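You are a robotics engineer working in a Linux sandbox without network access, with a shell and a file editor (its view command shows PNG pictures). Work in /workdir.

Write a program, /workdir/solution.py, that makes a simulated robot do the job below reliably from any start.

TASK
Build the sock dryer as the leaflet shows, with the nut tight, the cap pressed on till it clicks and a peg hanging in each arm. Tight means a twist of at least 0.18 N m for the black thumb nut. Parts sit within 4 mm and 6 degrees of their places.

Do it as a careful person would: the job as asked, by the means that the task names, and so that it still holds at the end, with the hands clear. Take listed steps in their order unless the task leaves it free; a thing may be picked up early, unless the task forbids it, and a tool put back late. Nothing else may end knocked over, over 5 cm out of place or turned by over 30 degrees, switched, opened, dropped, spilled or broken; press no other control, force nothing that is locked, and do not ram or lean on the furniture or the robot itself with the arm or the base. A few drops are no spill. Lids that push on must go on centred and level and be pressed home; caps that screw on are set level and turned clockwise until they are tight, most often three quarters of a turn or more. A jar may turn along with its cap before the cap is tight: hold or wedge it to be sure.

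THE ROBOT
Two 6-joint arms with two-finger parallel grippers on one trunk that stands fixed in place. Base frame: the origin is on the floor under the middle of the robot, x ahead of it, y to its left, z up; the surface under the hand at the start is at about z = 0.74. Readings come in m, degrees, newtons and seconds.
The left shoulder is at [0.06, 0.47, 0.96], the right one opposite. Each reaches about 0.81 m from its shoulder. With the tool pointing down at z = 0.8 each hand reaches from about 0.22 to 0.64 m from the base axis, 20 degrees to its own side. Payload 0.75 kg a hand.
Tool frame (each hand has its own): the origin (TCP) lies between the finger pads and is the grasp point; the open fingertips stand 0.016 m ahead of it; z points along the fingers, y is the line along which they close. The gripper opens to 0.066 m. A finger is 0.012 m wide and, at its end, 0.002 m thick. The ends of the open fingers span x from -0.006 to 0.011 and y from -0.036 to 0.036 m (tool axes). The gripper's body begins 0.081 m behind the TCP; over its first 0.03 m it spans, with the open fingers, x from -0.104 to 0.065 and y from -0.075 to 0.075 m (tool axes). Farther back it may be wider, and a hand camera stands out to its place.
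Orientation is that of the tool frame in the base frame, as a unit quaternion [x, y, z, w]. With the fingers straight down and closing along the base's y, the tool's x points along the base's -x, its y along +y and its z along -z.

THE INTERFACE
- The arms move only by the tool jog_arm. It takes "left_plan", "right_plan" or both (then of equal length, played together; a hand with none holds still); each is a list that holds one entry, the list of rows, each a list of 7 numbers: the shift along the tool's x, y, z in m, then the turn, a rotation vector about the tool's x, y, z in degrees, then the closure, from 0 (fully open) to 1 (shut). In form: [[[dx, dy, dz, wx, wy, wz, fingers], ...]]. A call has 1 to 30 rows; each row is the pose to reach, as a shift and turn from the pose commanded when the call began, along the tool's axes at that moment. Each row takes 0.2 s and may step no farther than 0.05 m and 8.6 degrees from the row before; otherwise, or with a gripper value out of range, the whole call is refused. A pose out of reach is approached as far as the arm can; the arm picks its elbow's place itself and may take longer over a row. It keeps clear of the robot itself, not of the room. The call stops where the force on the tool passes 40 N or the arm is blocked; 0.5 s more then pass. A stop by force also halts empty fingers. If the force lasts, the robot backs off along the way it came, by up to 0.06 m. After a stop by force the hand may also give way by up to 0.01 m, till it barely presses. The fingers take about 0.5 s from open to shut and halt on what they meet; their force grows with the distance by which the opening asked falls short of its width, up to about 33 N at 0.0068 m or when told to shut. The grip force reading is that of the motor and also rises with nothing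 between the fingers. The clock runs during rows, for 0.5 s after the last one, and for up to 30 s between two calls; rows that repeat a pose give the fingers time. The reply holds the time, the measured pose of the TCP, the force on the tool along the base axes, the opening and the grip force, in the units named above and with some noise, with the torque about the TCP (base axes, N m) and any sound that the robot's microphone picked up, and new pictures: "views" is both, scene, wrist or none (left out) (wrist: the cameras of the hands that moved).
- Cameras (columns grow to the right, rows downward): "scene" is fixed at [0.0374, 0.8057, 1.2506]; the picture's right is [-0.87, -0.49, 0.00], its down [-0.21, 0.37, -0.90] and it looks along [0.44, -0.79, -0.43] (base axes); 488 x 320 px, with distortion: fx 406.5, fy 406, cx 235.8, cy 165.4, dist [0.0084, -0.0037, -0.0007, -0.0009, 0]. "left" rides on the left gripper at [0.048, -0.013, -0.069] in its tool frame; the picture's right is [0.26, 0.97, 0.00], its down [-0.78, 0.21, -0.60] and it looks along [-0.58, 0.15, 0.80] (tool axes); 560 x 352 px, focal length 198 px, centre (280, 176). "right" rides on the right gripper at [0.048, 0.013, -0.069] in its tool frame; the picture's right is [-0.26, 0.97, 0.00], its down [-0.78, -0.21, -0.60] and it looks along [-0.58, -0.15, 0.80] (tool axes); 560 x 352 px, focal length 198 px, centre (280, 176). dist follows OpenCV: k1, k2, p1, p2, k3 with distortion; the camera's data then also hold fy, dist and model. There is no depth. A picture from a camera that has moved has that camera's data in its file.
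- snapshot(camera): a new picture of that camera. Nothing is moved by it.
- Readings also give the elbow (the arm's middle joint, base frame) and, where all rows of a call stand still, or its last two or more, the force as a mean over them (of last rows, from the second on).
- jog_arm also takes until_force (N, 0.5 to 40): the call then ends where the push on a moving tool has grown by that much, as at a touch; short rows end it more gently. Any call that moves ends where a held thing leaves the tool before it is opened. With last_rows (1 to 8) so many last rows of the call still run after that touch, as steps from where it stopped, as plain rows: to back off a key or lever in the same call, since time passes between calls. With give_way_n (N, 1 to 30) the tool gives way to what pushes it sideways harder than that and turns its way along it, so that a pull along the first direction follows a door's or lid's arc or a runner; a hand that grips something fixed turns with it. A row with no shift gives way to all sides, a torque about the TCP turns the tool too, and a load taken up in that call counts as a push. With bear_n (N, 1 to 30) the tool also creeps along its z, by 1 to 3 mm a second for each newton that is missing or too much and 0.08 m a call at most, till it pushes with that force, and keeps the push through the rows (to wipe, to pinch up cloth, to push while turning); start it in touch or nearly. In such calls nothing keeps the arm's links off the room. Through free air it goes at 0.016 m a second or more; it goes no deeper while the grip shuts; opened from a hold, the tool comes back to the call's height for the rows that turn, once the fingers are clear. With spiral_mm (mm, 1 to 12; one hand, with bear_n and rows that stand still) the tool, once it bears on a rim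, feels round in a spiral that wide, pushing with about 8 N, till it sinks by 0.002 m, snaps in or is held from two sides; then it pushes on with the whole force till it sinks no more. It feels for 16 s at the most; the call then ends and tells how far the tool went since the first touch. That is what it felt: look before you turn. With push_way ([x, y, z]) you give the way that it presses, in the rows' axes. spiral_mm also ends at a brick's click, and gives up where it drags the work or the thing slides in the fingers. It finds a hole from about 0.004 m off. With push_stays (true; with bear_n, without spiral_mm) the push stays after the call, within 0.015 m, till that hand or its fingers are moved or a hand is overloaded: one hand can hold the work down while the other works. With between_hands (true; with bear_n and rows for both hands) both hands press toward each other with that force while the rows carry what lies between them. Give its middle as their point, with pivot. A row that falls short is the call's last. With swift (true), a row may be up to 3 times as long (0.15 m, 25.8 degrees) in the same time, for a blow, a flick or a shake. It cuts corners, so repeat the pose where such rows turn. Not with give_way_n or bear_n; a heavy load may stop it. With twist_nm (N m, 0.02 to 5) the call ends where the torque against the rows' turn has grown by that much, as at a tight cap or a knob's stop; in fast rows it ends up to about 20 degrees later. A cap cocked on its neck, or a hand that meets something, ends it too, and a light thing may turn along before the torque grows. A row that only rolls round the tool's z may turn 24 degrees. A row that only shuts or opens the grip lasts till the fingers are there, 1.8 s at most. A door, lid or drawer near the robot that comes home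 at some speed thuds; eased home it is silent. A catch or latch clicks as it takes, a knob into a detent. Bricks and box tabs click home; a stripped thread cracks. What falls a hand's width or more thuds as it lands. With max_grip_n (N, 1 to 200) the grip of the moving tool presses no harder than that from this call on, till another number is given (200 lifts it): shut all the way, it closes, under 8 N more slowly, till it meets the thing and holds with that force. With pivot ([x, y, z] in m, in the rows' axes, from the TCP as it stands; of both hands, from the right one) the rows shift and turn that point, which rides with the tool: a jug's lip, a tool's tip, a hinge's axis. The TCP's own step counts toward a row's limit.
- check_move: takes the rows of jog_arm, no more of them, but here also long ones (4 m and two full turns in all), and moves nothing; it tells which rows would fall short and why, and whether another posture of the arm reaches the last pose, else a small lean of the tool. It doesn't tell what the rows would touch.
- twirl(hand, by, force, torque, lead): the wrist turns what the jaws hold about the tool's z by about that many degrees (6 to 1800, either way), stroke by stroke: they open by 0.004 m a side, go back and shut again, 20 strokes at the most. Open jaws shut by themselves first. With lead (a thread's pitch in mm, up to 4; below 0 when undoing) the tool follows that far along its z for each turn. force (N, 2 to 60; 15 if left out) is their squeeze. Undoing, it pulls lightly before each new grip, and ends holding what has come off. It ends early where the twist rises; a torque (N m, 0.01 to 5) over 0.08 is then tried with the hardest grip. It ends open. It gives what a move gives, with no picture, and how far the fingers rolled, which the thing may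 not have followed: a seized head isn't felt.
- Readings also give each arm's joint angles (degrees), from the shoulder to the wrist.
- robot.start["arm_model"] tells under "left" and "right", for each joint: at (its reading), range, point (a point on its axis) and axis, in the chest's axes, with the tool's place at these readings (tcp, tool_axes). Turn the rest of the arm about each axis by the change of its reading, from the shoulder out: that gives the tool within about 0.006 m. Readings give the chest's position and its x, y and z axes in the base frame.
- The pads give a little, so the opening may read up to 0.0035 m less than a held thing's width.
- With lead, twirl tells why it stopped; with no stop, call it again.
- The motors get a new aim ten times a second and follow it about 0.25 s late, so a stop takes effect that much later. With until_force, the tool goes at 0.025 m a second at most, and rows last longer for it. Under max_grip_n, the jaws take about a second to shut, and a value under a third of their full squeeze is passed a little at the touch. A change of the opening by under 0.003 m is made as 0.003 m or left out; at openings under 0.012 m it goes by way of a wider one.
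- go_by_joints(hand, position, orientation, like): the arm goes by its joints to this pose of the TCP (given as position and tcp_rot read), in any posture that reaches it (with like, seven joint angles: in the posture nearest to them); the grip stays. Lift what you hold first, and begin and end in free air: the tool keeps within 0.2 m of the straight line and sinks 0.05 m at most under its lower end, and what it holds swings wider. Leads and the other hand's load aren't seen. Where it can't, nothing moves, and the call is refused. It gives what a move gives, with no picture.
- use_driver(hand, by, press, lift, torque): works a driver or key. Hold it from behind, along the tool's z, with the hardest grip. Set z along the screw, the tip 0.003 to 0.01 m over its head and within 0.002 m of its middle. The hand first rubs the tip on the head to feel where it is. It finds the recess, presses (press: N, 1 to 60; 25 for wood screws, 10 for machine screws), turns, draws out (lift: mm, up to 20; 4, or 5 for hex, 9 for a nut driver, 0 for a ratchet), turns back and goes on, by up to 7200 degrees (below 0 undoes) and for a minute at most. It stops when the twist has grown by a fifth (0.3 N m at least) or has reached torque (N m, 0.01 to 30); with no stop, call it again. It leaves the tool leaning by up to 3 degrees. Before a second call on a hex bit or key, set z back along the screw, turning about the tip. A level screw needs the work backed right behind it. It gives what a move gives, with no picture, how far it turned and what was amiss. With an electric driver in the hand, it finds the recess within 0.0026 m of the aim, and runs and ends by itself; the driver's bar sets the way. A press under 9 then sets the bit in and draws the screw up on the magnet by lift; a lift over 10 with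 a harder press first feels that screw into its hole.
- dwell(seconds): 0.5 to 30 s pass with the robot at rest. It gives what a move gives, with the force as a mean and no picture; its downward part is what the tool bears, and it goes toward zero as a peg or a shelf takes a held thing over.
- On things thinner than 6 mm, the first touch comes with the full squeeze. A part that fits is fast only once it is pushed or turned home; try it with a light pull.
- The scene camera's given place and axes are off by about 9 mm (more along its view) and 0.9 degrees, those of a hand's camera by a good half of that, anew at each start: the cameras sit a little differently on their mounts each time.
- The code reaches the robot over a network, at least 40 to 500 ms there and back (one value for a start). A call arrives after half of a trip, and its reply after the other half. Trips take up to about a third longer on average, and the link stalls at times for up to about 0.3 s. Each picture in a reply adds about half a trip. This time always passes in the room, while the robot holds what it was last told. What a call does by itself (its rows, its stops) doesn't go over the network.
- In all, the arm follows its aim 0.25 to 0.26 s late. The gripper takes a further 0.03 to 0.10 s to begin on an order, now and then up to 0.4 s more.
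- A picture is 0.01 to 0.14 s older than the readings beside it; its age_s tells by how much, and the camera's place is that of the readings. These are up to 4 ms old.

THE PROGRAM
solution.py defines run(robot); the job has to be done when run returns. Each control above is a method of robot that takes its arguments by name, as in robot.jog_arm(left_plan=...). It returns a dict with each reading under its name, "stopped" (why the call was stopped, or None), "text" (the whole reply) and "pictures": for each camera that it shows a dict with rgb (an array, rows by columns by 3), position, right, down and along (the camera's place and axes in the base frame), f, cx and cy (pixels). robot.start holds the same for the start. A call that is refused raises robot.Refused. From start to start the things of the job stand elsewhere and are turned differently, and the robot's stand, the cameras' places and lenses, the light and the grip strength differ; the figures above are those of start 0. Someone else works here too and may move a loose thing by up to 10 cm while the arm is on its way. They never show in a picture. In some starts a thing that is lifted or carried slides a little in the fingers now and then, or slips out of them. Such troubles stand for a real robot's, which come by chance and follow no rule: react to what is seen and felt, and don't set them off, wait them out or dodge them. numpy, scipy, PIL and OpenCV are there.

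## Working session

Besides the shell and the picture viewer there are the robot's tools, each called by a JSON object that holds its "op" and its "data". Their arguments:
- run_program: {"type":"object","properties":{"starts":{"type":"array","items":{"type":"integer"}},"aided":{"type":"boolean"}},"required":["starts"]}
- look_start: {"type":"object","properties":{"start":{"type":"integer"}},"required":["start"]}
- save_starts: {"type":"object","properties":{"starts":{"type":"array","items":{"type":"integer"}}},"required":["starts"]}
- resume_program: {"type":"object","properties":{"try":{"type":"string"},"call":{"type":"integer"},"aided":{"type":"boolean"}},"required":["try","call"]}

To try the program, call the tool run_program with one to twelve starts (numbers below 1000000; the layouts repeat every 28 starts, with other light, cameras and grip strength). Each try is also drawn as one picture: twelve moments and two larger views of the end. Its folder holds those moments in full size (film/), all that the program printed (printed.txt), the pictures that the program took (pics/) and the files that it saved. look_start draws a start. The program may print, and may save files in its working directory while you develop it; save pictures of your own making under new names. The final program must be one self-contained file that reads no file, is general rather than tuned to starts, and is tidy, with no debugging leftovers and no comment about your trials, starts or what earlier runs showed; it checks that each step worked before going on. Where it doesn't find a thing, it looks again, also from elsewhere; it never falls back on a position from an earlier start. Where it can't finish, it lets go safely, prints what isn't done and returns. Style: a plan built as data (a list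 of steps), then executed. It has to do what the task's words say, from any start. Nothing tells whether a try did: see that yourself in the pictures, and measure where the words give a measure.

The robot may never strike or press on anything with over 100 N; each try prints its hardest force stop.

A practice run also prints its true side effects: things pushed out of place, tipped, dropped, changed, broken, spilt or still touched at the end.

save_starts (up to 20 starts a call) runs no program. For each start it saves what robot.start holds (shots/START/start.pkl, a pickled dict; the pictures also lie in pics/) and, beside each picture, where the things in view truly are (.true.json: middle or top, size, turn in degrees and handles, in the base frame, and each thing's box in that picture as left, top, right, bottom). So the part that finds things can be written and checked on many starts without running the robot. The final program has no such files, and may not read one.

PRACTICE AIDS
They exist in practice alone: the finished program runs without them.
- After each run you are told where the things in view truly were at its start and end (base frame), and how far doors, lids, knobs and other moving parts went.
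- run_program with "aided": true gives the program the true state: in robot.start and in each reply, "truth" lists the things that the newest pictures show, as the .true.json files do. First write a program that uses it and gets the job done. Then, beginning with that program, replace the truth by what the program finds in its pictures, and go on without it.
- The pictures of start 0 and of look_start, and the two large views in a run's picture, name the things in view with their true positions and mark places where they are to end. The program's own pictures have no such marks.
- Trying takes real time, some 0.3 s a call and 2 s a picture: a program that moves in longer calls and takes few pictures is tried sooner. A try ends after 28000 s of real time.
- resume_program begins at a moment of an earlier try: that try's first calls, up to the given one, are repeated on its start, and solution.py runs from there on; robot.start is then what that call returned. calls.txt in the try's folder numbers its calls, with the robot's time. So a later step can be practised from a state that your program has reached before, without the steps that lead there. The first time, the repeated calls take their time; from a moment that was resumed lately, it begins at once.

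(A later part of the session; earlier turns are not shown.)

```bash
cd /workdir; cat src/i_build.py
```

```text
# ---------------------------------------------------------------- handling parts

HOVER = 0.015
SLIPPING = [1, 0.3, 0.6, 0.3, 1, 0.3]
# The board may be drawn nearer for a part that lies out of reach; it then swings about a point towards its other end.
BOARD_DRAW, BOARD_PIVOT = 0.065, np.array([0, 0.25, 0])
TIGHT, NUT_SEAT, NUT_GRIP = 0.24, 0.9495, 0.0035


def nose(kind):
    """The point of a part that enters first."""
    return np.array([TENON * (kind == 'arm'), 0, SHAPES[kind].corners[:, 2].min()])


def offset(part, goal):
    """Where a part's nose is from that of a goal pose, and by how much the part leans."""
    return (part.T - goal.T)[:3] @ [*nose(part.kind), 1], np.arccos(min(abs(part.T[:3, 2] @ goal.T[:3, 2]), 1))


def tool_over(arm, goal, height):
    """The tool pose that holds the part at a height over its goal."""
    return at(z=height) @ goal.T @ inv(arm.held.local)


class Builder(Workplace):
    """Picks parts up, passes them on and puts them in their seats."""

    def lose(self, part, reason):
        self.loose = [thing for thing in self.loose if thing is not part]
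        self.placed = {name: thing for name, thing in self.placed.items() if thing is not part}
        self.vanished = part.ride(None)
        raise Setback(f'the {part.kind} {reason}')

    def close_in(self, arm, part, aim, grasp, width, gap):
        """Moves in on a part and grips it. Tells whether it is held."""
        arm.way_out = arm.T
        arm.fingers(gap)
        arm.settle(backed(aim, 0.025), 0.002, 2)
        arm.settle(aim, 0.0012, 4)
        if norm(arm.place - aim[:3, 3]) > 0.0025 + 0.0005 * self.setbacks:
            raise Setback(f'something holds the {arm.side} hand off the {part.kind}')
        return arm.take(part, aim, grasp, width)

    def pick(self, part, arm, q, aim, grasp, width, gap):
        self.park(arm.other)
        self.travel_near(arm, q, backed(arm.tool(q)))
        self.open_up(arm)
        expected = part.T
        self.sight(self.snap(arm), part, resting_play(part))
        if part.rating < 0.52:
            self.lose(part, 'is not where it was')
        if not near(expected, part.T, 0.012, 12):
            return
        if not self.close_in(arm, part, part.T @ aim, grasp, width, gap):
            self.lose(part, 'is not between the fingers')
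        self.loose.remove(part)
        arm.way_out = at(z=PICK_LIFT) @ arm.T
        arm.glide(arm.way_out)

    def inspect(self, holder, earlier=()):
        """Measures how the part sits in the hand, with both cameras and any earlier pictures. Tells whether it was seen well."""
        part, play = holder.held, gripped_play(holder)
        self.sight([*self.snap(holder, holder.other), *earlier], part, play, strays(play * SLIPPING, TWINS.get(part.kind, ())))
        return part.rating > 0.58

    def side_view(self, holder, spot, across=(), obstacles=()):
        """A picture by the other hand along the line between the holder's pads, which shows best how the part has slid; or none."""
        x, y, z = holder.T[:3, :3].T
        with suppress(Blocked):
            if self.view(holder.other, spot, 0.12, 25 + 35 * abs(y[2]), [x, z, *across], obstacles):
                return self.snap(holder.other)
        return []

    def watch(self, holder, spot, sweep, vary=False):
        """Inspects the held part from two sides; the other hand stays where it sees a spot, clear of a sweep."""
        whim = [unit(RANDOM.normal(size=3))] if vary else []
        earlier = self.side_view(holder, spot, whim, sweep)
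        self.view(holder.other, spot, 0.11, 25, [unit(picture.place - spot) for picture in earlier] + whim, sweep)
        return self.inspect(holder, earlier)

    def hand_over(self, giver, grasp, width):
        taker, part = giver.other, giver.held
        offer, take = meeting(self.space(), giver, grasp, width) or (None, None)
        self.park(taker)
        self.travel(giver, offer)
        expected, earlier = part.local, self.side_view(giver, part.place)
        self.travel_near(taker, take, taker.tool(take) @ at(z=-0.05))
        self.open_up(taker)
        if not self.inspect(giver, earlier):
            self.set_down(giver)
        if not near(expected, part.local, 0.006, 10):
            return
        if not self.close_in(taker, part, part.T @ grasp, grasp, width, opening(width)):
            raise Setback(f'the {taker.side} hand missed the {part.kind}')
        giver.held, taker.way_out, giver.way_out = None, None, giver.T @ at(z=-0.05)
        giver.fingers(opening(giver.grip))
        giver.glide(giver.way_out)
        self.open_up(giver)
        self.inspect(taker)

    def set_down(self, arm):
        """Lays the held part on the board, to be found and picked up afresh."""
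        self.park(arm.other)
        q = spare_place(self.space(arm), arm)
        self.travel(arm, None if q is None else arm.line(q, [at(z=0.05) @ arm.tool(q)])[-1])
        arm.way_out = arm.T
        arm.follow(arm.line(arm.q, [arm.tool(q)]))
        self.lose(arm.release(opening(arm.grip)), 'needs a new grip')

    def reach_for(self, thing, arm, q, width):
        """Takes a hand to a posture at board or stand, after a look from near by. Gives the tool pose aimed at."""
        if q is None:
            raise Setback(f'the {arm.side} hand cannot hold the {thing.kind}')
        self.travel_near(arm, q, backed(arm.tool(q)))
        self.open_up(arm)
        hold = inv(thing.T) @ arm.tool(q)
        self.sight(self.snap(arm))
        arm.way_out = arm.T
        arm.fingers(width)
        arm.settle(thing.T @ hold, 0.0015)
        return thing.T @ hold

    def slide_board(self, distance):
        """Slides the board by its rack, till the rack is so much nearer to the right shoulder than at first."""
        arm, first = self.arms[1], (self.first_layout @ RACK[0])[:3, 3]
        goal = first + distance * unit((arm.shoulder[:3, 3] - first) * [1, 1, 0])
        for _ in range(4):
            way = goal - (self.layout @ RACK[0])[:3, 3]
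            if norm(way) < 0.018:
                return
            self.park(arm.other)
            self.reach_for(self.board, arm, rack_hold(self.space(arm), arm), 0.06)
            arm.fingers(0, GRIP_FORCE)
            before = arm.place
            with suppress(Setback):
                arm.follow(arm.line(arm.q, [at(*way) @ arm.T], 0.004))
                arm.follow([arm.q])
            x, y, _ = (arm.place - before) @ self.layout[:3, :3]
            self.board.local = self.layout @ at(y=y) @ about(BOARD_PIVOT, turn(2, x / norm((self.layout @ at(*BOARD_PIVOT))[:2, 3] - arm.place[:2])))
            arm.way_out = backed(arm.T)
            self.recover()
            pictures = self.tour(ENDS)
            self.board.local = self.board.home = find_board(pictures, self.layout, 0.025, 4)
            pin(self.board, pictures, self.things(), 4 * BOARD_PLAY, strays(2 * BOARD_PLAY))
            self.sight(pictures)
        raise Setback('the board does not slide')

    def fetch(self, step, seat):
        """Gets a part into a hand that can put it in its seat. Gives that arm, its posture there and the part's pose."""
        for _ in range(8):
            chooser = Chooser(self.space(), self.arms, step.kind, seat.T, step.depth + HOVER)
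            arm = next((arm for arm in self.arms if arm.held), None)
            if not arm:
                parts = [part for part in self.loose if part.kind == step.kind]
                for part in parts if step.kind in ('nut', 'cap') else ():
                    self.put_to_rest(part)
                pick = chooser.from_table(self.space(), parts) or chooser.from_table(self.space(), parts, daring=True) \
                    or chooser.from_table(self.space(brushed=set(self.things()) - set(parts)), parts, daring=True)
                if not pick:
                    self.loose = [part for part in self.loose if part.kind != step.kind]
                    places = [(inv(self.layout) @ part.T)[:2, 3] for part in parts]
                    if self.setbacks and any(over_board(x, y) > 0 and x > 0.05 and y < 0.1 for x, y in places):
                        self.slide_board(BOARD_DRAW)
                    raise Setback(f'no {step.kind} can be taken')
                self.pick(*pick)
            elif not (move := chooser.from_hand(arm)):
                self.set_down(arm)
            elif move[0]:
                self.hand_over(arm, *move[1])
            else:
                return arm, *move[1]
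        raise Setback(f'the {step.kind} does not come to hand')

    def line_up(self, arm, goal, depth, watch):
        """Holds the part just over the mouth of its seat, with the other hand watching."""
        expected, misses, afresh = arm.held.local, 0, True
        for _ in range(6):
            afresh = not (watch(misses > 0) if afresh else self.inspect(arm)) or goal.base.kind == 'arm' and goal.base.rating < 0.5
            misses += afresh
            if misses == 3:
                arm.glide(arm.way_out)
                self.set_down(arm)
            if not afresh:
                if not near(expected, arm.held.local, 0.006, 8):
                    raise Setback(f'the {arm.held.kind} has shifted in the hand')
                shift, lean = offset(arm.held, goal)
                arm.settle(tool_over(arm, goal, depth + 0.004), 0.0006, 4)
                if norm((shift - [0, 0, depth + 0.004]) * [1, 1, 0.5]) < 0.002 and lean < 3 * DEG:
                    break

    def rub(self, arm, goal, aside, deeper):
        """Sweeps the part's nose over the mouth under a light push, the way that the arm is soft, on lines to either side."""
        middle = tool_over(arm, goal, offset(arm.held, goal)[0][2] - deeper)
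        outward = unit((goal.place - arm.shoulder[:3, 3]) * [1, 1, 0])
        point = (middle @ arm.held.local @ [*nose(arm.held.kind), 1])[:3]
        arm.glide(*[at(*out * aside * outward + across * 0.006 * np.cross(outward, [0, 0, 1])) @ about(point, turn(2, 40 * aside * out * across)) @ middle
                    for out, across in ((1, 0), (1, 1), (1, -1), (-1, -1), (-1, 1), (-1, 0))], step=0.003)

    def lower(self, arm, goal, depth, stop):
        """Lowers the part to a height over its goal; where it catches, feels round for the way in. Tells whether it got there."""
        part, stalls, height = arm.held, 0, offset(arm.held, goal)[0][2]
        while height > stop + (0.003 if stalls else 0.001) and stalls < 5:
            if stalls > 1:
                entered = part.kind != 'peg' and height < depth - 0.005
                self.rub(arm, goal, 0.0008 * stalls - 0.0012, 0.005 + 0.004 * (stalls - 1) * entered)
            else:
                guided = goal.place[2] + height + nose(part.kind)[2] < HEXAGON_TOP - 0.008 and depth - height > 0.008
                arm.glide(tool_over(arm, goal, max(height - (0.015 if guided else 0.007 if stalls else 0.005), stop - 0.003)), step=0.004)
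            shift, _ = offset(part, goal)
            sank, height = shift[2] < height - 0.001, shift[2]
            if stalls > 1 and sank:
                part.local = inv(arm.T) @ at(*-shift[:2]) @ part.T
            elif stalls < 2 and height > depth - 0.003:
                arm.amend(arm.line(arm.q, [at(*-shift[:2]) @ arm.T])[-1])
            stalls = 0 if sank else stalls + 1
        arm.follow([arm.q])
        return stalls < 5

    def straighten(self, arm, spoke):
        """Draws an arm of the dryer that has been pushed aside back in line, by the peg that is held in it."""
        aim = arm.T
        for _ in range(3):
            swivel = six(inv(spoke.home) @ spoke.local)[5]
            if abs(swivel) > 2 * DEG and spoke.rating > 0.6:
                aim = at(*-np.clip((RING - TENON) * swivel, -0.008, 0.008) * spoke.T[:3, 1]) @ aim
                arm.glide(aim, step=0.003)
                self.inspect(arm)
        arm.follow([arm.q])

    def relax(self, arm):
        arm.push([arm.T], PAD, [np.zeros(3)])

    def press(self, arm):
        """Pushes the held part down, harder and harder, till it clicks."""
        tool, point = arm.T, carry(arm.held.local, nose(arm.held.kind)[None])[0]
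        for force in (7, 10, 13, 16, 19, 22):
            if arm.heard_click() or not arm.push([tool] * 3, point, [(0, 0, -force)] * 3):
                break
        self.relax(arm)
        if not arm.heard_click():
            raise Setback(f'the {arm.held.kind} does not click')

    def accept(self, step, part, goal):
        """Counts a part as placed if it was seen in its seat, and heard to click where it has to."""
        shift, lean = (part.T - goal.T) @ SLACK[part.kind][0][:, 3], offset(part, goal)[1]
        if self.arms[0].heard_click() if step.snap else part.rating > 0.5 and norm(shift) < 0.0035 and lean < 10 * DEG:
            part.ride(goal.base)
            part.home = goal.local
            if step.kind != 'peg':
                part.local = part.home = step.seat
            self.placed[step.name] = part
        return step.name in self.placed

    def look_at_seat(self, step, seat):
        """Looks for a part that has left the hand in its seat, or caught above it."""
        pictures = []
        for arm in self.arms:
            self.park(arm.other)
            if self.view(arm, seat.place + [0, 0, step.depth / 2], 0.14 + step.depth / 3, 40):
                pictures += self.snap(arm)
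        heights, yaws = grid(np.arange(0, step.depth + 0.004, 0.005), [0, 45, 90, 135] if step.kind == 'peg' else [0])
        part = Thing(step.kind, seat.local, seat.base)
        self.sight(pictures, part, 2 * seated_play(part), at(z=heights) @ turn(2, yaws * DEG))
        if not self.accept(step, part, seat) and part.rating > 0.7:
            self.loose.append(part.ride(self.board))

    def install(self, step):
        """Puts a part in its seat."""
        seat = Body(step.seat, self.placed.get(step.base, self.stand))
        if self.vanished and norm((self.vanished.place - seat.place)[:2]) < 0.04:
            self.look_at_seat(step, seat)
        if self.missing(step.kind) and not any(arm.held for arm in self.arms):
            self.look_for(step.kind)
        self.vanished = None
        if step.name in self.placed:
            return
        arm, q, goal = self.fetch(step, seat)
        stop = goal[2, 3] - seat.place[2]
        goal = Body(at(z=-stop) @ goal).ride(seat.base)
        self.park(arm.other)
        self.travel_near(arm, q, tool_over(arm, goal, step.depth + HOVER))
        arm.way_out, arm.sounds, arm.other.sounds = arm.T, '', ''
        sweep = [arm.points(p, OPEN) for p in arm.line(q, [backed(arm.tool(q)), arm.tool(q), at(z=step.depth) @ arm.tool(q)], 0.04)]
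        mouth = (at(z=step.depth + 0.004) @ goal.T @ [*nose(step.kind), 1])[:3]
        for _ in range(3):
            self.line_up(arm, goal, step.depth, partial(self.watch, arm, mouth, sweep))
            down = self.lower(arm, goal, step.depth, stop + step.snap)
            if step.snap and arm.heard_click():
                break
            if down and (self.inspect(arm) or self.watch(arm, arm.held.place, sweep) or arm.held.rating > 0.5):
                shift, _ = offset(arm.held, goal)
                if shift[2] < stop + step.snap + 0.004 and norm(shift[:2]) < 0.008:
                    break
            arm.glide(at(z=step.depth + 0.005 - offset(arm.held, goal)[0][2]) @ arm.T)
        else:
            raise Setback(f'the {step.kind} does not go in')
        if step.snap:
            self.press(arm)
        if goal.base.kind == 'arm':
            self.straighten(arm, goal.base)
        arm.way_out = backed(arm.T)
        part = arm.release(opening(arm.grip, RELEASE_ROOM))
        arm.glide(arm.way_out)
        self.open_up(arm)
        part.base, part.local = goal.base, goal.local
        self.sight(self.snap(arm, arm.other), part, 2 * seated_play(part))
        if not self.accept(step, part, goal):
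            self.lose(part, 'is not seen in its seat')

    def brace(self, arm, q):
        """Holds the stand down with the shut fingers."""
        tool = self.reach_for(self.stand, arm, q, 0.001)
        for sink in (0.004, 0.008):
            arm.glide(at(z=-sink) @ tool)
        arm.push([arm.T] * 3, PAD + [0, 0, 0.005], [(0, 0, -16)] * 3)

    def wind(self, arm, nut, path, twists):
        """Turns the gripped nut along a swing, in smaller steps once it resists, and notes the twists. Tells whether it is tight."""
        done, rise = 0, 0
        while done < len(path) - 1:
            last = min(done + (1 if rise > 0.08 else 5), len(path) - 1)
            arm.go(path[last:done:-3][::-1])
            twists.append(arm.twist(nut.place))
            done, idle = last, np.clip(np.median(twists), 0.03, 0.12)
            rise = twists[-1] - idle
            if rise > TIGHT or len(twists) > 12 and min(twists[-12:]) - idle > TIGHT - 0.04:
                arm.call('dwell', seconds=0.5)
                if arm.twist(nut.place) > TIGHT - 0.01:
                    return True
        return False

    def tighten(self, step):
        """Turns the nut down in swings of the hand, while the other hand holds the stand."""
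        nut, choices = self.placed[step.base], []
        space = self.space().without(nut)
        for arm in self.arms:
            cost, swing = swings(space, arm, (*nut.place[:2], NUT_SEAT + NUT_GRIP))
            if swing:
                other_cost, q = bracing(space.plus(*[arm.points(q, OPEN) for q in swing[0][::2]]), arm.other, self.stand.T)
                choices.append((cost + other_cost, arm, swing, q))
        if not choices:
            raise Setback('no hand can swing round the nut')
        cost, arm, (path, headings, tilt, roll), q = min(choices, key=lambda choice: choice[0])
        self.park(arm)
        self.brace(arm.other, q)
        self.travel_near(arm, path[0], backed(arm.tool(path[0])))
        arm.way_out, twists = arm.T, []
        for stroke in range(int(10 * 360 / np.ptp(headings))):
            if stroke % 2 == 0:
                self.open_up(arm)
                self.sight(self.snap(arm), nut, spread(nut, at(*nut.place), (0.3, 0.3, 1.5), (0.5, 0.5, 1)))
                arm.fingers(0.044)
            path = arm.trace(tool_at(at(*nut.place) @ at(z=NUT_GRIP), np.arange(headings[0], headings[-1] - 1, -2.5), tilt, roll), path[0])
            if path is None:
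                raise Setback('the hand cannot swing round the nut')
            arm.go(path[:np.argmin(norm(path - arm.q)) + 1:3][::-1])
            arm.fingers(0.02)
            tight = self.wind(arm, nut, path, twists)
            self.relax(arm)
            arm.fingers(0.044)
            if tight:
                break
        arm.way_out = backed(arm.T)
        self.recover()
        if not tight:
            raise Setback('the nut does not get tight')
        nut.local = nut.home = at(z=NUT_SEAT)

    def recover(self):
        """Gets both hands out of any tight place, the empty ones first."""
        for arm in sorted(self.arms, key=lambda arm: bool(arm.held)):
            self.vanished, arm.lost = arm.lost or self.vanished, None
            way_out, arm.way_out = arm.way_out, None
            if not arm.held and arm.closure == 1:
                arm.fingers(arm.width + 0.012)
            if arm.held:
                arm.held.base = arm
            if way_out is not None:
                arm.glide(way_out)
                self.open_up(arm)
```

```bash
cd /workdir; cat src/d_arm.py src/j_plan.py
```

```text
# ---------------------------------------------------------------- arms

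SAG = np.array([0, 1.16, 1.03, 3, 1, 0]) * DEG
FRICTION = np.array([0.12, 0.275, 0.34, 0.15, 0.15, 0.15]) * DEG
FRICTION_PER_LOAD = np.array([0, 0.5, 0, 0, 1, 0]) * DEG
STIFFNESS = np.array([73, 260, 245, 41, 120, 10])
# How far an arm may be from its drawing: base pose, joint zeros, bending under load, camera mount.
ERROR_SIZES = np.r_[0.04, 0.04, 0.004, np.array([0.3, 0.3, 5, 0.6, 0.5, 0.5, 3.5, 2, 3, 0.1, 0.3, 0.5, 0.5, 0.8, 0.1]) * DEG,
                    0.0035, 0.0035, 0.007, np.full(3, 0.35 * DEG)]
GRIP_FORCE = 30


class Setback(Exception):
    """A step didn't go as planned."""


class Blocked(Setback):
    """No move was made."""


def nudges(count):
    return np.r_[np.zeros((1, count)), np.eye(count) * 1e-5]


class Arm(Body):
    """One arm: its readings, its true kinematics as far as learnt, and moves that allow for sag and friction."""

    def __init__(self, robot, side):
        self.robot, self.side, self.way = robot, side, 1 if side == 'left' else -1
        self.signs = np.array([-self.way, 1, 1, -self.way, 1, -self.way])
        self.shoulder = at(*SHOULDER * [1, self.way, 1])
        self.mount = at(0.0477, -0.0126 * self.way, -0.0685) @ turn(2, 165.17 * DEG * self.way) @ turn(1, 36.62 * DEG) @ turn(2, -90 * DEG)
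        self.errors, self.drift, self.sightings, self.trail = np.zeros(len(ERROR_SIZES)), EYE, [], []
        self.other = self.held = self.lost = self.command = self.way_out = None
        self.closure, self.slack, self.bias, self.sounds = 0.0, np.zeros(6), np.zeros(6), ''
        self.whim, self.anchored, self.gains = np.zeros((2, 6)), False, np.ones(3, np.float32)
        self.read(robot.start)

    @property
    def local(self):
        return self.tool(self.q)

    def slopes(self, q, point=np.zeros(3)):
        """Where a point of the tool is by the drawing, and how each joint moves it."""
        places = (links(q[..., None, :] + nudges(6), self.shoulder)[2] @ [*point, 1])[..., :3]
        return places[..., 0, :], (places[..., 1:, :] - places[..., :1, :]) / 1e-5

    def read(self, reply):
        """Takes the joint angles from a reply, sharpened by its reading of the tool's place."""
        q = np.delete(reply[self.side + '_joint angles'], 2) * DEG * self.signs
        place, J = self.slopes(q)
        self.q = q + J @ np.linalg.solve(J.T @ J + np.eye(3) * 0.03, reply[self.side + '_position'] - place)
        self.width, self.force, self.torque = (reply[f'{self.side}_{name}'] for name in ('width', 'contact_force', 'torque'))

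    def call(self, control, **arguments):
        try:
            reply = getattr(self.robot, control)(**arguments)
        except self.robot.Refused as refusal:
            self.command = None
            raise Blocked(f'the {self.side} arm cannot go on ({refusal})')
        for arm in (self, self.other):
            arm.read(reply)
            arm.sounds += str(reply.get('heard', ''))
            if reply['stopped'] or any('out of reach' in key for key in reply):
                arm.command = None
        for arm in (self, self.other):
            if arm.held and (arm.width < max(0.3 * arm.grip - 0.002, 0.002) or arm is self and 'left the tool' in str(reply['stopped'])):
                arm.lost, arm.held = arm.held.ride(None), None
                raise Setback(f'the {arm.lost.kind} slipped out of the {arm.side} hand')
        return reply

    def heard_click(self):
        """Whether something has clicked home and not popped off since."""
        return max(self.sounds.rfind('click'), self.sounds.rfind('snap')) > self.sounds.rfind('pop')

    def twist(self, point):
        """The torque on the tool about the upright through a point."""
        return (self.torque + np.cross(self.place - point, self.force))[2]

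    def loads(self, q):
        """Gravity's torque on each joint, as a lever of the hand's weight."""
        upper, fore, tool = links(q, self.shoulder)
        elbow, wrist, hand = fore[..., :3, 3], carry(fore, np.array([[FOREARM, 0, 0]]))[..., 0, :], tool[..., :3, 3]
        hand = (hand + wrist) / 2 - wrist
        roll = fore @ turn(0, q[..., 3])
        levers = [(upper[..., :3, 1], hand + 1.6 * (wrist - elbow) + 2.6 * (elbow - upper[..., :3, 3])),
                  (upper[..., :3, 1], hand + 1.6 * (wrist - elbow)), (fore[..., :3, 0], hand), (roll[..., :3, 1], hand)]
        torques = [axis[..., 1] * lever[..., 0] - axis[..., 0] * lever[..., 1] for axis, lever in levers]
        return np.stack([0 * torques[0], *torques, 0 * torques[0]], -1)

    def frames(self, q, errors=None):
        """Where upper arm, forearm and tool truly are at these readings."""
        e = self.errors if errors is None else errors
        return links(q + e[..., 6:12] + e[..., 12:18] * self.loads(q), self.drift @ self.shoulder @ pose(e[..., :6]))

    def tool(self, q):
        return self.frames(q)[2]

    def camera(self, q, errors=None):
        e = self.errors if errors is None else errors
        return self.frames(q, e)[2] @ self.mount @ pose(e[..., 18:])

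    def learn(self):
        """Fits the arm's errors to the camera poses that the pictures have shown."""
        q, seen, weights = map(np.array, zip(*self.sightings))
        self.drift = EYE
        for _ in range(4):
            miss = six(inv(self.camera(q, self.errors + nudges(len(self.errors))[:, None])) @ seen)
            J = np.moveaxis(miss[0] - miss[1:], 0, -1) / 1e-5
            surprise = np.einsum('ni,nij,nj->n', miss[0], weights, miss[0])
            JW = np.swapaxes(J, 1, 2) @ weights / (1 + surprise / max(12, 2 * np.median(surprise)))[:, None, None]
            self.errors = self.errors + np.linalg.solve((JW @ J).sum(0) + np.diag(ERROR_SIZES ** -2),
                                                        (JW @ miss[0][..., None]).sum(0)[:, 0] - self.errors / ERROR_SIZES ** 2)

    def postures(self, tool):
        """The readings at which the tool truly has this pose, for both postures of the wrist."""
        q = joints_for(tool, self.drift @ self.shoulder @ pose(self.errors[:6])) - self.errors[6:12]
        return q - self.errors[12:18] * self.loads(q - self.errors[12:18] * self.loads(q))

    def points(self, q, width=None):
        """The whole arm, with what it holds, as an obstacle."""
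        upper, fore, tool = self.frames(q)
        rod = np.concatenate([ring(0.038, z, 10) for z in np.linspace(0, 0.3, 16)])
        hand = [thing.points()[::3] for thing in hand_at(tool, width or self.width)]
        load = [Thing(self.held.kind, tool @ self.held.local).points()] if self.held else []
        return np.concatenate([*hand, *load, carry(upper, rod), carry(fore @ turn(1, 90 * DEG), rod)])

    def between(self, path, step):
        """The path, cut into pieces over which no part of the hand goes farther than the step."""
        out = [path[0]]
        for a, b in zip(path, path[1:]):
            tools = links(np.linspace(a, b, 9), self.shoulder)[2]
            shift, angle = apart(tools[:-1], tools[1:])
            size = max(8 * shift.max() / step, 8 * angle.max() / (step * 2.9), abs(b - a).max() / (step * 4.5))
            out += list(np.linspace(a, b, int(size) + 2)[1:])
        return np.array(out)

    def trace(self, tools, q):
        """The postures that lead on from q along a row of tool poses, or None where the arm can't follow them smoothly."""
        path = [q]
        for both in np.swapaxes(self.postures(np.array(tools)), 0, 1):
            path.append(min(path[-1] + wrap(both - path[-1]), key=lambda q: abs(q - path[-1]).sum()))
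        path = np.array(path)
        return path[1:] if ((path[1:] > LOW) & (path[1:] < HIGH)).all() and abs(np.diff(path, axis=0)).max() < 25 * DEG else None

    def line(self, q, tools, step=0.008):
        """The postures that lead on from q through some tool poses in straight lines."""
        line = [self.tool(q)]
        for T in tools:
            shift, angle = apart(line[-1], T)
            line += list(blend(line[-1], T, int(max(shift, 0.3 * angle) / step) + 1))
        path = self.trace(line[1:], q)
        if path is None:
            raise Setback(f'the {self.side} arm cannot reach that far')
        return path

    def anchor(self):
        """After a stop the commanded pose is unknown: commands the pose where the arm stands, or else guesses that it is that."""
        if self.command is None:
            aim = self.q - SAG * self.loads(self.q) + self.bias
            T = links(aim, self.shoulder)[2]
            self.anchored = False
            with suppress(Blocked):
                self.call('go_by_joints', hand=self.side, position=T[:3, 3].tolist(), like=np.insert(aim * self.signs / DEG, 2, 0).tolist(),
                          orientation=Rotation.from_matrix(T[:3, :3]).as_quat().tolist())
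                self.anchored = True
            self.command, self.slack = aim, np.zeros(6)

    def play(self, aims, step=0.045, **options):
        """Commands a row of postures. Tells whether all of them ran."""
        self.anchor()
        aims = self.between([self.command, *aims], step)[1:]
        for i in range(0, len(aims), 30):
            part, start = aims[i:i + 30], links(self.command, self.shoulder)[2]
            rows = np.c_[six(inv(start) @ links(part, self.shoulder)[2]) / [1, 1, 1, DEG, DEG, DEG], np.full(len(part), self.closure)]
            self.command = part[-1]
            self.call('jog_arm', **{self.side + '_plan': [rows.tolist()]}, **options)
            if self.command is None:
                return False
        return True

    def follow(self, path, step=0.035, **options):
        """Makes the soft joints follow straight pieces between postures. Tells whether they were not stopped."""
        self.anchor()
        path, aims = self.between([self.q, *path], step), []
        for before, q, load in zip(path, path[1:], self.loads(path[1:])):
            self.slack = np.clip(self.slack + (q - before) / (0.08 * DEG), -1, 1)
            aims.append(q - SAG * load + (FRICTION + FRICTION_PER_LOAD * abs(load)) * self.slack + self.bias)
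        return self.play([*aims, aims[-1]], **options)

    def go(self, path):
        if not self.follow(path) and abs(self.q - path[-1]).max() > 3 * DEG:
            raise Setback(f'the {self.side} arm was stopped')

    def glide(self, *tools, step=0.008):
        self.go(self.line(self.q, tools, step))

    def amend(self, q):
        """Allows from now on for most of what the joints lack of a posture."""
        miss = q - self.q
        self.bias = np.clip(self.bias + 0.8 * miss - 0.3 * np.clip(miss, -0.4 * DEG, 0.4 * DEG), -2 * DEG, 2 * DEG)

    def settle(self, tool, tolerance, tries=3):
        """Goes to a pose in free air and corrects till the readings show it there."""
        for _ in range(tries):
            path = self.line(self.q, [tool])
            self.go(path)
            self.amend(path[-1])
            if norm((self.place - tool[:3, 3]) * [1, 1, 0.5]) < tolerance:
                break

    def push(self, tools, point, forces, step=0.006):
        """Aims at these poses, and so much beyond them that a point of the tool pushes with these forces."""
        path = np.array([self.line(self.q, [tool], 0.02)[-1] for tool in tools])
        give = (self.slopes(path, point)[1] @ np.array(forces, float)[..., None])[..., 0] / STIFFNESS
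        return self.play(path - SAG * self.loads(path) + self.bias + give, step)

    def fingers(self, width, force=200):
        """Opens to a width, or at 0 grips with a force."""
        self.anchor()
        self.closure = 1 - min(float(width) / OPEN, 1)
        self.play([self.command], max_grip_n=force)

    def take(self, part, aim, grasp, width):
        """Grips a part, having aimed the tool at a pose. Tells whether it is between the fingers."""
        miss = pose(six(about(-PAD, inv(self.T) @ aim)) * [1, 0, 1, 0, 1, 0])
        self.fingers(0, GRIP_FORCE)
        self.call('dwell', seconds=0.5)
        if max(width - 0.007, 0.003) < self.width < width + 0.005:
            self.held, self.grip = part, width
            part.base, part.local, part.home = self, about(PAD, miss) @ inv(grasp), None
        return self.held is part

    def release(self, width):
        part, self.held = self.held.ride(None), None
        self.fingers(width)
        return part


# ---------------------------------------------------------------- the job

# A seat is a pose on the part that an earlier step (base) has placed, or on the stand. The part slides into it by a depth,
# and the last bit (snap) only under a firm push.
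Step = namedtuple('Step', 'name action kind base seat depth snap', defaults=(None, None, None, 0, 0))
ARM_ANGLES = (30, 330, 90, 270, 150, 210)


def on_mast(name, kind, height, yaw=0, snap=0):
    return Step(name, Builder.install, kind, None, at(z=height) @ turn(2, yaw * DEG), MAST_TOP - height - nose(kind)[2], snap)


PLAN = [
    Step('find the parts', lambda builder, step: builder.survey()),
    on_mast('dish', 'dish', 0.790),
    on_mast('lower sleeve', 'sleeve', 0.832),
    on_mast('upper sleeve', 'sleeve', 0.874),
    on_mast('hub', 'hub', 0.9067, yaw=30),
    *[Step(f'arm {k + 1}', Builder.install, 'arm', 'hub', turn(2, (angle - 30) * DEG) @ at(SOCKET - TENON, 0, 0.0086), 0.0176)
      for k, angle in enumerate(ARM_ANGLES)],
    on_mast('disc', 'disc', 0.9362),
    on_mast('nut', 'nut', 0.957),
    Step('tighten the nut', Builder.tighten, 'nut', 'nut'),
    on_mast('cap', 'cap', 0.9725, snap=0.0015),
    *[Step(f'peg {k + 1}', Builder.install, 'peg', f'arm {k + 1}', at(RING, 0, -0.002), 0.048) for k in range(6)],
    Step('leave the board in its place', lambda builder, step: builder.slide_board(0)),
]


def attempt(builder, step, tries=20):
    """Carries out a step, beginning again after each setback. Tells whether it was done."""
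    for setbacks in range(tries):
        builder.setbacks = setbacks
        for arm in builder.arms:
            arm.whim = RANDOM.normal(size=(2, 6)) * [[np.pi], [0.12 * min(setbacks, 4)]]
        try:
            builder.recover()
            step.action(builder, step)
            return True
        except Exception as setback:
            print(f'{step.name}: {setback}')
    return False


def clear_hands(builder, step):
    for arm in builder.arms:
        if arm.held:
            builder.set_down(arm)
    for arm in builder.arms:
        builder.park(arm)


def run(robot):
    builder = Builder(robot)
    for index, step in enumerate(PLAN):
        if not attempt(builder, step):
            print('Not done:', ', '.join(step.name for step in PLAN[index:]))
            break
    else:
        print('The sock dryer is built.')
    if not attempt(builder, Step('clear the hands', clear_hands)):
        print('Not done: clear the hands')
```

```bash
cd /workdir; cat src/h_work.py; cat off.py; cat t70.py; cat t87.py
```

```text
# ---------------------------------------------------------------- the workplace

COUNTS = dict(dish=1, hub=1, disc=1, arm=6, sleeve=2, nut=1, cap=1, peg=6)
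HOME = (0.30, 0.35, 1.06, 0, 0, 0)
# Poses to look from, for the left hand: place, heading, tilt and roll. The right hand mirrors them.
OVERVIEWS = [(0.33, 0.27, 1.06, 0, 0, 0), (0.40, 0.16, 1.06, -40, 10, 0), (0.42, 0.36, 1.06, -80, 25, 0),
             (0.50, 0.25, 1.06, -20, 20, -150), (0.42, 0.2, 1.06, 60, 10, 0)]
# Places on and round the board to look at from near by.
PATCHES = [(-0.13, 0.22), (-0.13, 0.42), (0.02, 0.45), (0.03, 0.3), (0.15, 0.35), (0.15, 0.2), (0.02, 0.17), (-0.05, 0.33),
           (-0.12, -0.12), (-0.13, -0.35), (0.0, -0.38), (0.13, -0.38), (0.13, -0.2), (0.0, -0.18)]
OUTSKIRTS = [(-0.15, 0.05), (0.13, 0.05), (0.22, 0.25), (0.2, 0.48), (0.0, 0.55), (-0.17, 0.52),
             (-0.17, -0.5), (0.0, -0.52), (0.15, -0.48), (0.12, -0.06), (-0.15, -0.05)]
ENDS = [(-0.13, -0.38), (0.03, -0.42), (-0.13, 0.4), (0.05, 0.42)]
# A finger that reaches down behind the rack needs more room than its outline.
RACK_MARGIN = np.linspace((0.0985, -0.435, 0.8065), (0.0985, -0.15, 0.8065), 60)
STAND_PLAY = np.diag([0.0015, 0.0015, 1e-4, 1e-3, 1e-3, 1.5 * DEG])
BOARD_PLAY = np.diag([0.0007, 0.0007, 1e-5, 1e-5, 1e-5, 0.07 * DEG])
# How loosely parts sit: the point where they bear, millimetres and degrees.
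SLACK = dict.fromkeys(COUNTS, (EYE, (0.3, 0.3, 0.8), (0.7, 0.7, 1))) | dict(
    hub=(EYE, (0.3, 0.3, 0.7), (0.5, 0.5, 2)), arm=(at(TENON, 0, -0.003), (0.4, 0.4, 0.7), (3, 2, 2)), peg=(at(z=0.018), (1, 1, 1), (3, 3, 20)))
# An arm may droop in its socket till it is clamped, and be pushed aside.
SWIVELS = about(np.array([TENON + 0.005, 0, 0]), turn(2, np.array([0, 0, 3, -3, 6, -6, 9, -9]) * DEG) @ turn(1, np.eye(8)[1] * 4 * DEG))


def keep_outs():
    """Walls before the leaflet and before the things at the table's end, in the board's frame."""
    y, z = grid(np.arange(-0.6, -0.02, 0.01), np.arange(0, 0.26, 0.012))
    x, h = grid(np.arange(-0.22, 0.5, 0.012), np.arange(0, 0.16, 0.012))
    return np.r_[np.c_[leaflet_edge(y) + 0.25 * z, y, TABLE + z], np.c_[x, 0.62 + 0.2 * h, TABLE + h]]


def trunk():
    """The front and the top of the platform that the robot's arms stand on, with the room that they keep from it, and their feet."""
    y, way = grid(np.arange(-0.6, 0.601, 0.015), np.arange(-0.12, 0.11, 0.015))
    feet = [ring(0.07, z, 24, 0.06, side) for z in np.arange(0.86, 1.01, 0.015) for side in (-0.47, 0.47)]
    return np.concatenate([np.c_[0.17 - np.maximum(way, 0), y, 0.855 + np.minimum(way, 0)], *feet])


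def resting_play(part):
    """A round part that stands upright has no heading to be found."""
    plain = len(SYMMETRY[part.kind]) >= len(ROUND) and abs(part.T[2, 2]) > 0.9999
    return spread(part, at(*part.place), (3, 3, 0.7), (0.2, 0.2, 0.1) if plain else (1.2, 1.2, 5))


def gripped_play(arm):
    return spread(arm.held, arm.T @ at(*PAD), (2.5, 0.8, 2.5), (1.5, 5, 1.5))


def seated_play(part):
    bearing, millimetres, degrees = SLACK[part.kind]
    return spread(part, part.T @ bearing, millimetres, degrees)


class Workplace:
    """What is known of the table, and the means to look at it and to get about."""

    def __init__(self, robot):
        self.robot = robot
        self.arms = left, right = Arm(robot, 'left'), Arm(robot, 'right')
        left.other, right.other = right, left
        self.board = self.stand = self.first_layout = self.vanished = None
        self.loose, self.placed, self.setbacks = [], {}, 0

    @property
    def layout(self):
        return self.board.T

    def things(self):
        return [self.board, self.stand, *self.placed.values(), *self.loose]

    def missing(self, kind):
        return COUNTS[kind] - sum(thing.kind == kind for thing in self.things() + [arm.held for arm in self.arms if arm.held])

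    def space(self, arm=None, brushed=()):
        """The obstacles; for an arm that moves now, the other arm is one too. Things that may be brushed count as a little smaller."""
        points = [thing.points(0.003 * (thing in brushed)) for thing in self.things()] + [carry(self.layout, keep_outs()), trunk()]
        points += [carry(self.layout, RACK_MARGIN)] * (not brushed)
        return Space(self.layout, points + ([arm.other.points(arm.other.q)] if arm else []))

    def travel(self, arm, q):
        if q is None:
            raise Setback(f'the {arm.side} arm has no place to go')
        way = self.space(arm).route(arm, q) if self.stand else [q]
        arm.drift, arm.way_out, arm.trail, arm.bias = EYE, None, [arm.q, *way], np.clip(arm.bias, -0.4 * DEG, 0.4 * DEG)
        arm.go(way)
        if not arm.anchored:
            arm.command = None

    def travel_near(self, arm, q, tool):
        """Goes to a tool pose from which a straight way leads to a posture."""
        self.travel(arm, arm.line(q, [tool])[-1])

    def posture(self, arm, x, y, z, heading, tilt, roll):
        q, cost = ease(arm, tool_at(at(x, y * arm.way, z), heading * arm.way, tilt, roll * arm.way))
        return q if cost < np.inf else None

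    def go_home(self, arm):
        home = self.posture(arm, *HOME)
        if abs(arm.q - home).max() > 8 * DEG:
            self.travel(arm, home)

    def park(self, arm):
        """Takes an arm out of the way; where it is hemmed in, the other one goes first."""
        try:
            self.go_home(arm)
        except Blocked:
            self.go_home(arm.other)
            self.go_home(arm)

    def open_up(self, arm):
        """Opens an empty hand as wide as there is room for, to clear its camera's view."""
        if not arm.held and arm.width < OPEN - 0.003 and self.space(arm).hand_gap(arm.T, OPEN) > 0.004:
            arm.fingers(OPEN)

    def snap(self, *arms):
        arms[0].call('dwell', seconds=0.5)
        return [Picture(arm, self.robot.snapshot(camera=arm.side)['pictures'][arm.side]) for arm in arms]

    def view(self, arm, spot, distance, elevation, across=(), obstacles=()):
        """Moves a hand to where its camera sees a spot. Tells whether there is such a place."""
        blinds = self.things() + hand_at(arm.other.T, arm.other.width)
        q = viewpoint(self.space(arm).plus(*obstacles), arm, spot, blinds, distance, elevation, across)
        if q is not None:
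            self.travel(arm, q)
            self.open_up(arm)
        return q is not None

    def tour(self, spots):
        """Pictures of places on the board, each from another side than the one before."""
        pictures = []
        for spot in carry(self.layout, np.array([(x, y, 0.77) for x, y in spots])):
            arm = self.arms[int(spot[1] < self.layout[1, 3])]
            self.park(arm.other)
            if self.view(arm, spot, 0.19, 70, [unit(picture.place - spot) for picture in pictures[-1:]]):
                pictures += self.snap(arm)
        return pictures

    def sight(self, pictures, part=None, play=None, moves=None):
        """Fits new pictures to the known things, and board and dryer to the pictures; then a part, which may have made some moves."""
        holding = [picture for picture in pictures if picture.arm.held]
        for picture in holding:
            picture.arm.held.ride(picture)
        self.board.home, self.stand.home = self.board.local, self.stand.local
        marks = [thing for thing in self.things() if thing is not part]
        free = {self.board: BOARD_PLAY, self.stand: STAND_PLAY} | {thing: seated_play(thing) for thing in self.placed.values() if thing is not part}
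        found = fit(pictures, marks, free, (4, 3, 2, 1.5, 1), 2 * CAMERA_PLAY, blinds=[part] * bool(part))
        for body, least in ((self.board, 0.52), (self.stand, 0.45)):
            counts = [found[thing] for thing in marks if (self.stand in thing.chain()) == (body is self.stand)]
            if rate(*counts) < least and sum(counts)[1] > 1.5:
                self.find_again(body, pictures)
                found = fit(pictures, marks, free, (3, 2, 1.5, 1), 2 * CAMERA_PLAY, blinds=[part] * bool(part))
        for thing in free:
            if thing.kind == 'arm' and found[thing][1] > 0.5 and rate(found[thing]) < 0.6:
                seat, last, thing.local = thing.home, thing.local, thing.home
                pin(thing, pictures, marks + [part] * bool(part), free[thing], [inv(seat) @ last, *SWIVELS])
                thing.home = seat
        if part:
            for picture in holding:
                picture.home = picture.local
            pin(part, pictures, marks, play, strays(play, TWINS.get(part.kind, ())) if moves is None else moves)
            marks, free[part] = [*marks, part], play
        for thing, counts in fit(pictures, marks, free, (1.5, 1, 1)).items():
            thing.rating = rate(counts)
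        calibrate(pictures)
        for picture in pictures:
            if abs(picture.arm.q - picture.q).max() < 0.5 * DEG:
                picture.arm.drift = picture.T @ inv(picture.arm.camera(picture.q)) @ picture.arm.drift
        for picture in holding:
            picture.arm.held.ride(picture.arm)

    def find_again(self, body, pictures):
        """Looks for board or stand round its last known pose; it is taken to have moved only if it fits much better there."""
        for thing in [*pictures, body, *self.placed.values()]:
            thing.local = thing.home
        before, play = body.local, 2 * STAND_PLAY if body is self.stand else 4 * BOARD_PLAY
        moves = strays(play / 1.5)
        if body is self.stand:
            rims = np.r_[ring(BASE_RADIUS - 0.006, BASE_TOP), ring(BASE_RADIUS + 0.012, BOARD)]
            darkest = best_on_wood(pictures, body.T @ at(*grid(*[np.arange(-0.11, 0.111, 0.004)] * 2)), rims, np.repeat([-1, 1], 36))
            moves = np.r_[moves, inv(body.T) @ darkest @ moves[:24]]
        pin(body, pictures, self.things(), play, moves[:1])
        rating, body.local = body.rating, before
        pin(body, pictures, self.things(), play, moves)
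        body.local = body.home = body.local if body.rating > rating + 0.15 else before

    def recentre(self):
        """Moves board and arms together, so that the shoulders come to lie where the drawing has them."""
        left, right = bases = [arm.shoulder @ pose(arm.errors[:6]) for arm in self.arms]
        back = at(SHOULDER[0]) @ turn(2, np.arctan2(*(left - right)[:2, 3])) @ at(*-(left + right)[:2, 3] / 2)
        self.board.local = back @ self.board.local
        for arm, base in zip(self.arms, bases):
            arm.errors[:6] = six(inv(arm.shoulder) @ back @ base)

    def survey(self):
        """Finds the board, calibrates both arms on it and finds the parts."""
        pictures, self.stand = [], None
        for arm in self.arms:
            arm.go([arm.q - [0, 2 * max(0.01, 1.06 - arm.place[2]), 0, 0, 0, 0]])
        for arm in self.arms:
            self.park(arm.other)
            for view in OVERVIEWS:
                if (q := self.posture(arm, *view)) is not None:
                    self.travel(arm, q)
                    pictures += self.snap(arm)
        self.board = Thing('board', find_board(pictures, at(0.5, -0.04), 0.2, 16))
        align(pictures, self.layout, 40)
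        self.recentre()
        self.first_layout = self.layout
        self.stand, self.loose = Thing('mast', EYE, self.board), [Thing('peg', slot, self.board) for slot in RACK]
        pictures += self.tour(PATCHES)
        align(pictures, self.layout, 7)
        balance(pictures, self.layout)
        for _ in range(2):
            self.gather(pictures, COUNTS)
            fit(pictures, self.things(), {thing: LOOSE for thing in self.loose}, (1.5, 1, 1), 2 * CAMERA_PLAY)
            for picture in pictures:
                picture.arm.sightings.clear()
                fit([picture], self.things(), widths=(1, 1), play=3 * CAMERA_PLAY)
            calibrate(pictures)

    def put_to_rest(self, part):
        """Takes a part that seems to stand nearly upright on the ground to do so exactly."""
        T = inv(self.layout) @ part.T
        lean = np.cross(T[:3, 2] * np.sign(T[2, 2]), [0, 0, 1])
        T = about(T[:3, 3], pose(np.r_[0, 0, 0, lean])) @ T
        feet = carry(T, part.shape.corners)
        gap = (feet[:, 2] - ground(feet)).min()
        if norm(lean) < 0.15 and abs(gap) < 0.007:
            part.local, part.home = at(z=-gap) @ T, None

    def gather(self, pictures, kinds):
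        """Searches the pictures for the parts that are missing."""
        for picture in pictures:
            picture.view = picture.clear(self.things())
        for kind in filter(self.missing, kinds):
            volume = Volume(pictures, SHAPES[kind].colour, self.layout, np.array([-0.26, -0.62, TABLE - 0.002]), np.array([0.32, 0.6, 0.81]))
            for thing in self.things()[1:]:
                volume.erase(thing)
            self.loose += [part.ride(self.board) for part in search(kind, pictures, volume, self.things(), self.missing(kind))]

    def look_for(self, kind):
        """Looks for missing parts: round the place where one vanished, then, if none is at hand, all over."""
        tours, pictures = [PATCHES, OUTSKIRTS], []
        if self.vanished:
            tours.insert(0, carry(inv(self.layout), self.vanished.place + ring(0.05, 0, 4))[:, :2])
        for spots in tours:
            if spots is tours[0] and self.vanished or not any(part.kind == kind for part in self.loose):
                new = self.tour(spots)
                for picture in new:
                    self.sight([picture])
                pictures += new
                self.gather(pictures, [kind])
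        self.vanished = None
from ck import *
KIND={'peg dish':'dish','mast sleeve':'sleeve','dryer hub':'hub','dryer arm':'arm','hanging peg':'peg','clamp disc':'disc','black thumb nut':'nut','mast cap':'cap'}
def logged(run):
    run=glob.glob(f'runs/{run}')[0]
    if os.path.exists(run+'/log.pkl'): log,Fk.start=pickle.load(open(run+'/log.pkl','rb'))
    else:
        f=open(run+'/log.pk','rb'); Fk.start=pickle.load(f); log=[]
        with suppress(EOFError,pickle.UnpicklingError):
            while 1: log.append(pickle.load(f))
    return run,log
def pictures_of(b,log,lo,hi):
    out=[]
    for n,name,kw,r in log:
        if n>hi: break
        if 'left_position' in r and n>=lo-3:
            for a in b.arms: a.read(r)
        if n>=lo:
            for c,p in r.get('pictures',{}).items():
                q=Picture(b.arms[c=='right'],{**p,'rgb':cv2.imdecode(p['rgb'],1)}); q.n=n; q.truth=r.get('truth',[]); out.append(q)
    return out
def truth_of(pictures):
    T=[]
    for p in pictures[::-1]:
        for t in p.truth:
            if not any(u['name']==t['name'] and norm(np.array(u['centre'])-t['centre'])<.006 for u in T): T.append(t)
    return T
def surveyed(run):
    run,log=logged(run); b=Builder(Rec(Fk())); n=pickle_n(run,'00'); P=pictures_of(b,log,1,n)
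    first=P[:-14]
    b.layout=find_board(first); align(first,b.layout,40)
    b.board,b.stand=Thing('board',b.layout),Thing('mast',b.layout)
    b.loose=[Thing('peg', b.layout @ at(0.0755, -0.175 - 0.047 * k, 0.789) @ turn(2, np.pi / 2)) for k in range(6)]
    align(P,b.layout,7)
    return b,P
def pickle_n(run,k): return load(f'{run}/ck_{k}.pkl').robot.n
def shift_of(b,T):
    pegs=[t['centre'] for t in T if t['name']=='hanging peg']
    return b.layout[:3,3]-[pegs[0][0]-.076,max(p[1] for p in pegs)+.175,0]
def sheet(ims,cols,out='v/a.png'):
    ims=list(ims)+[0*ims[0]]*(-len(ims)%cols); cv2.imwrite(out,np.vstack([np.hstack(ims[i:i+cols]) for i in range(0,len(ims),cols)]))
def crop(p,thing,things=(),half=70,sc=3):
    im=overlay(p,[thing],thing,sc); u=np.clip(p.project(thing.place[None])[0][0],half,p.size-half).astype(int)*sc
    return im[u[1]-half*sc:u[1]+half*sc,u[0]-half*sc:u[0]+half*sc]
_logs={}
def dump(run,name):
    if run not in _logs: _logs.clear(); _logs[run]=logged(run)
    d,log=_logs[run]; u=pickle.Unpickler(open(f'{d}/{name}.pkl','rb')); rec=Rec(Fk())
    u.persistent_load=lambda i: rec if i[0]=='robot' else SHAPES[i[1]] if i[0]=='shape' else globals()[i[1]]
    x,rec.n=u.load(); b=x[0]
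    for a in b.arms: a.__dict__.setdefault('whim', np.zeros((2, 6))); a.__dict__.setdefault('anchored', True); a.__dict__.setdefault('gains', np.ones(3, np.float32))
    keep=[(a.q,a.width) for a in b.arms]; P=[]
    for n in x[-1]:
        p=pictures_of(b,log,*[n if name[0]=='s' else n[0]]*2)[0]; P.append(p)
        if name[0]=="g": p.local=n[1]
    for a,k in zip(b.arms,keep): a.q,a.width=k
    return (b,P,*x[1:-1])
from t64 import *
G['say']=lambda *a:None
def touch(b,p):
    heading,tilt,roll=grid(np.arange(0,360,15),np.arange(0,81,10),np.arange(0,360,30))
    tools=tool_at(at(*p),heading,tilt,roll); tools[:,:3,3]-=.005*tools[:,:3,2]
    sp=b.space()
    for arm in b.arms:
        q,c=ease(arm,tools)
        if cheapest(c,lambda i:(c[i]+sp.stroke(arm,q[i],[backed(tools[i],.03)],.004),i),400)[0]<np.inf: return 'T'
    return '.'
def pickable(b,part):
    c=Chooser(b.space(),b.arms,part.kind,b.stand.T@at(z=.97),.02)
    for lv,(sp,d) in enumerate(((b.space(),False),(b.space(),True),(b.space(brushed=set(b.things())-{part}),True))):
        for arm in b.arms:
            r=c.reach_part(sp,arm,part,d)[1]
            if cheapest(r.bounds,lambda k:(0 if r.best(k)[0]<np.inf else np.inf,k))[0]<np.inf: return str(lv)
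    return '-'
if __name__=='__main__':
  mx,my=eval(sys.argv[1]); print(mx,my)
  ys=np.arange(.2,-.46,-.06); print('     ',*[f'{y:4.0f}' for y in ys*100])
  for nx in (.19,.15,.118,.08,.04):
    out=[]
    for ny in ys:
        b=world(mx,my,16); z=ground(np.array([nx,ny]))+.009
        if np.hypot(nx,ny)<.075 or nx>.16 and ny<-.09: out.append('    '); continue
        t=touch(b,carry(b.layout,np.array([[nx,ny,z+.011]]))[0]); s=''
        for yaw in (0,60,120):
            part=Thing('peg',b.layout@at(nx,ny,z)@turn(2,yaw*DEG)@turn(0,81*DEG)); b.loose.append(part); s+=pickable(b,part); b.loose.pop()
        out.append(t+s)
    print(f'{nx:5.2f}',*out,flush=True)
from off import *
for run in ('033_start78','033_start82','033_start64','033_start81'):
    b=load(f'runs/{run}/ck_09.pkl'); a=b.arms[1]; q=rack_hold(b.space(),a); print(q is not None and (np.round(q/DEG),fmt(inv(b.layout)@a.tool(q))))
b,P,k=dump('033_start78','g0082'); L=b.layout
t=time.time(); print(fmt(inv(L)@find_board(P[:10],at(.5,-.04),.2,16)),time.time()-t)
V=[P[i] for i in (11,12,19,20)]
for i in range(3):
    b.board.local=b.board.home=find_board(V,L@at(*RANDOM.uniform(-.015,.015,2))@turn(2,RANDOM.uniform(-2,2)*DEG),.025,4); print(fmt(inv(L)@b.layout))
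    pin(b.board,V,b.things(),4*BOARD_PLAY,strays(2*BOARD_PLAY)); print(fmt(inv(L)@b.layout),b.board.rating,time.time()-t)
```

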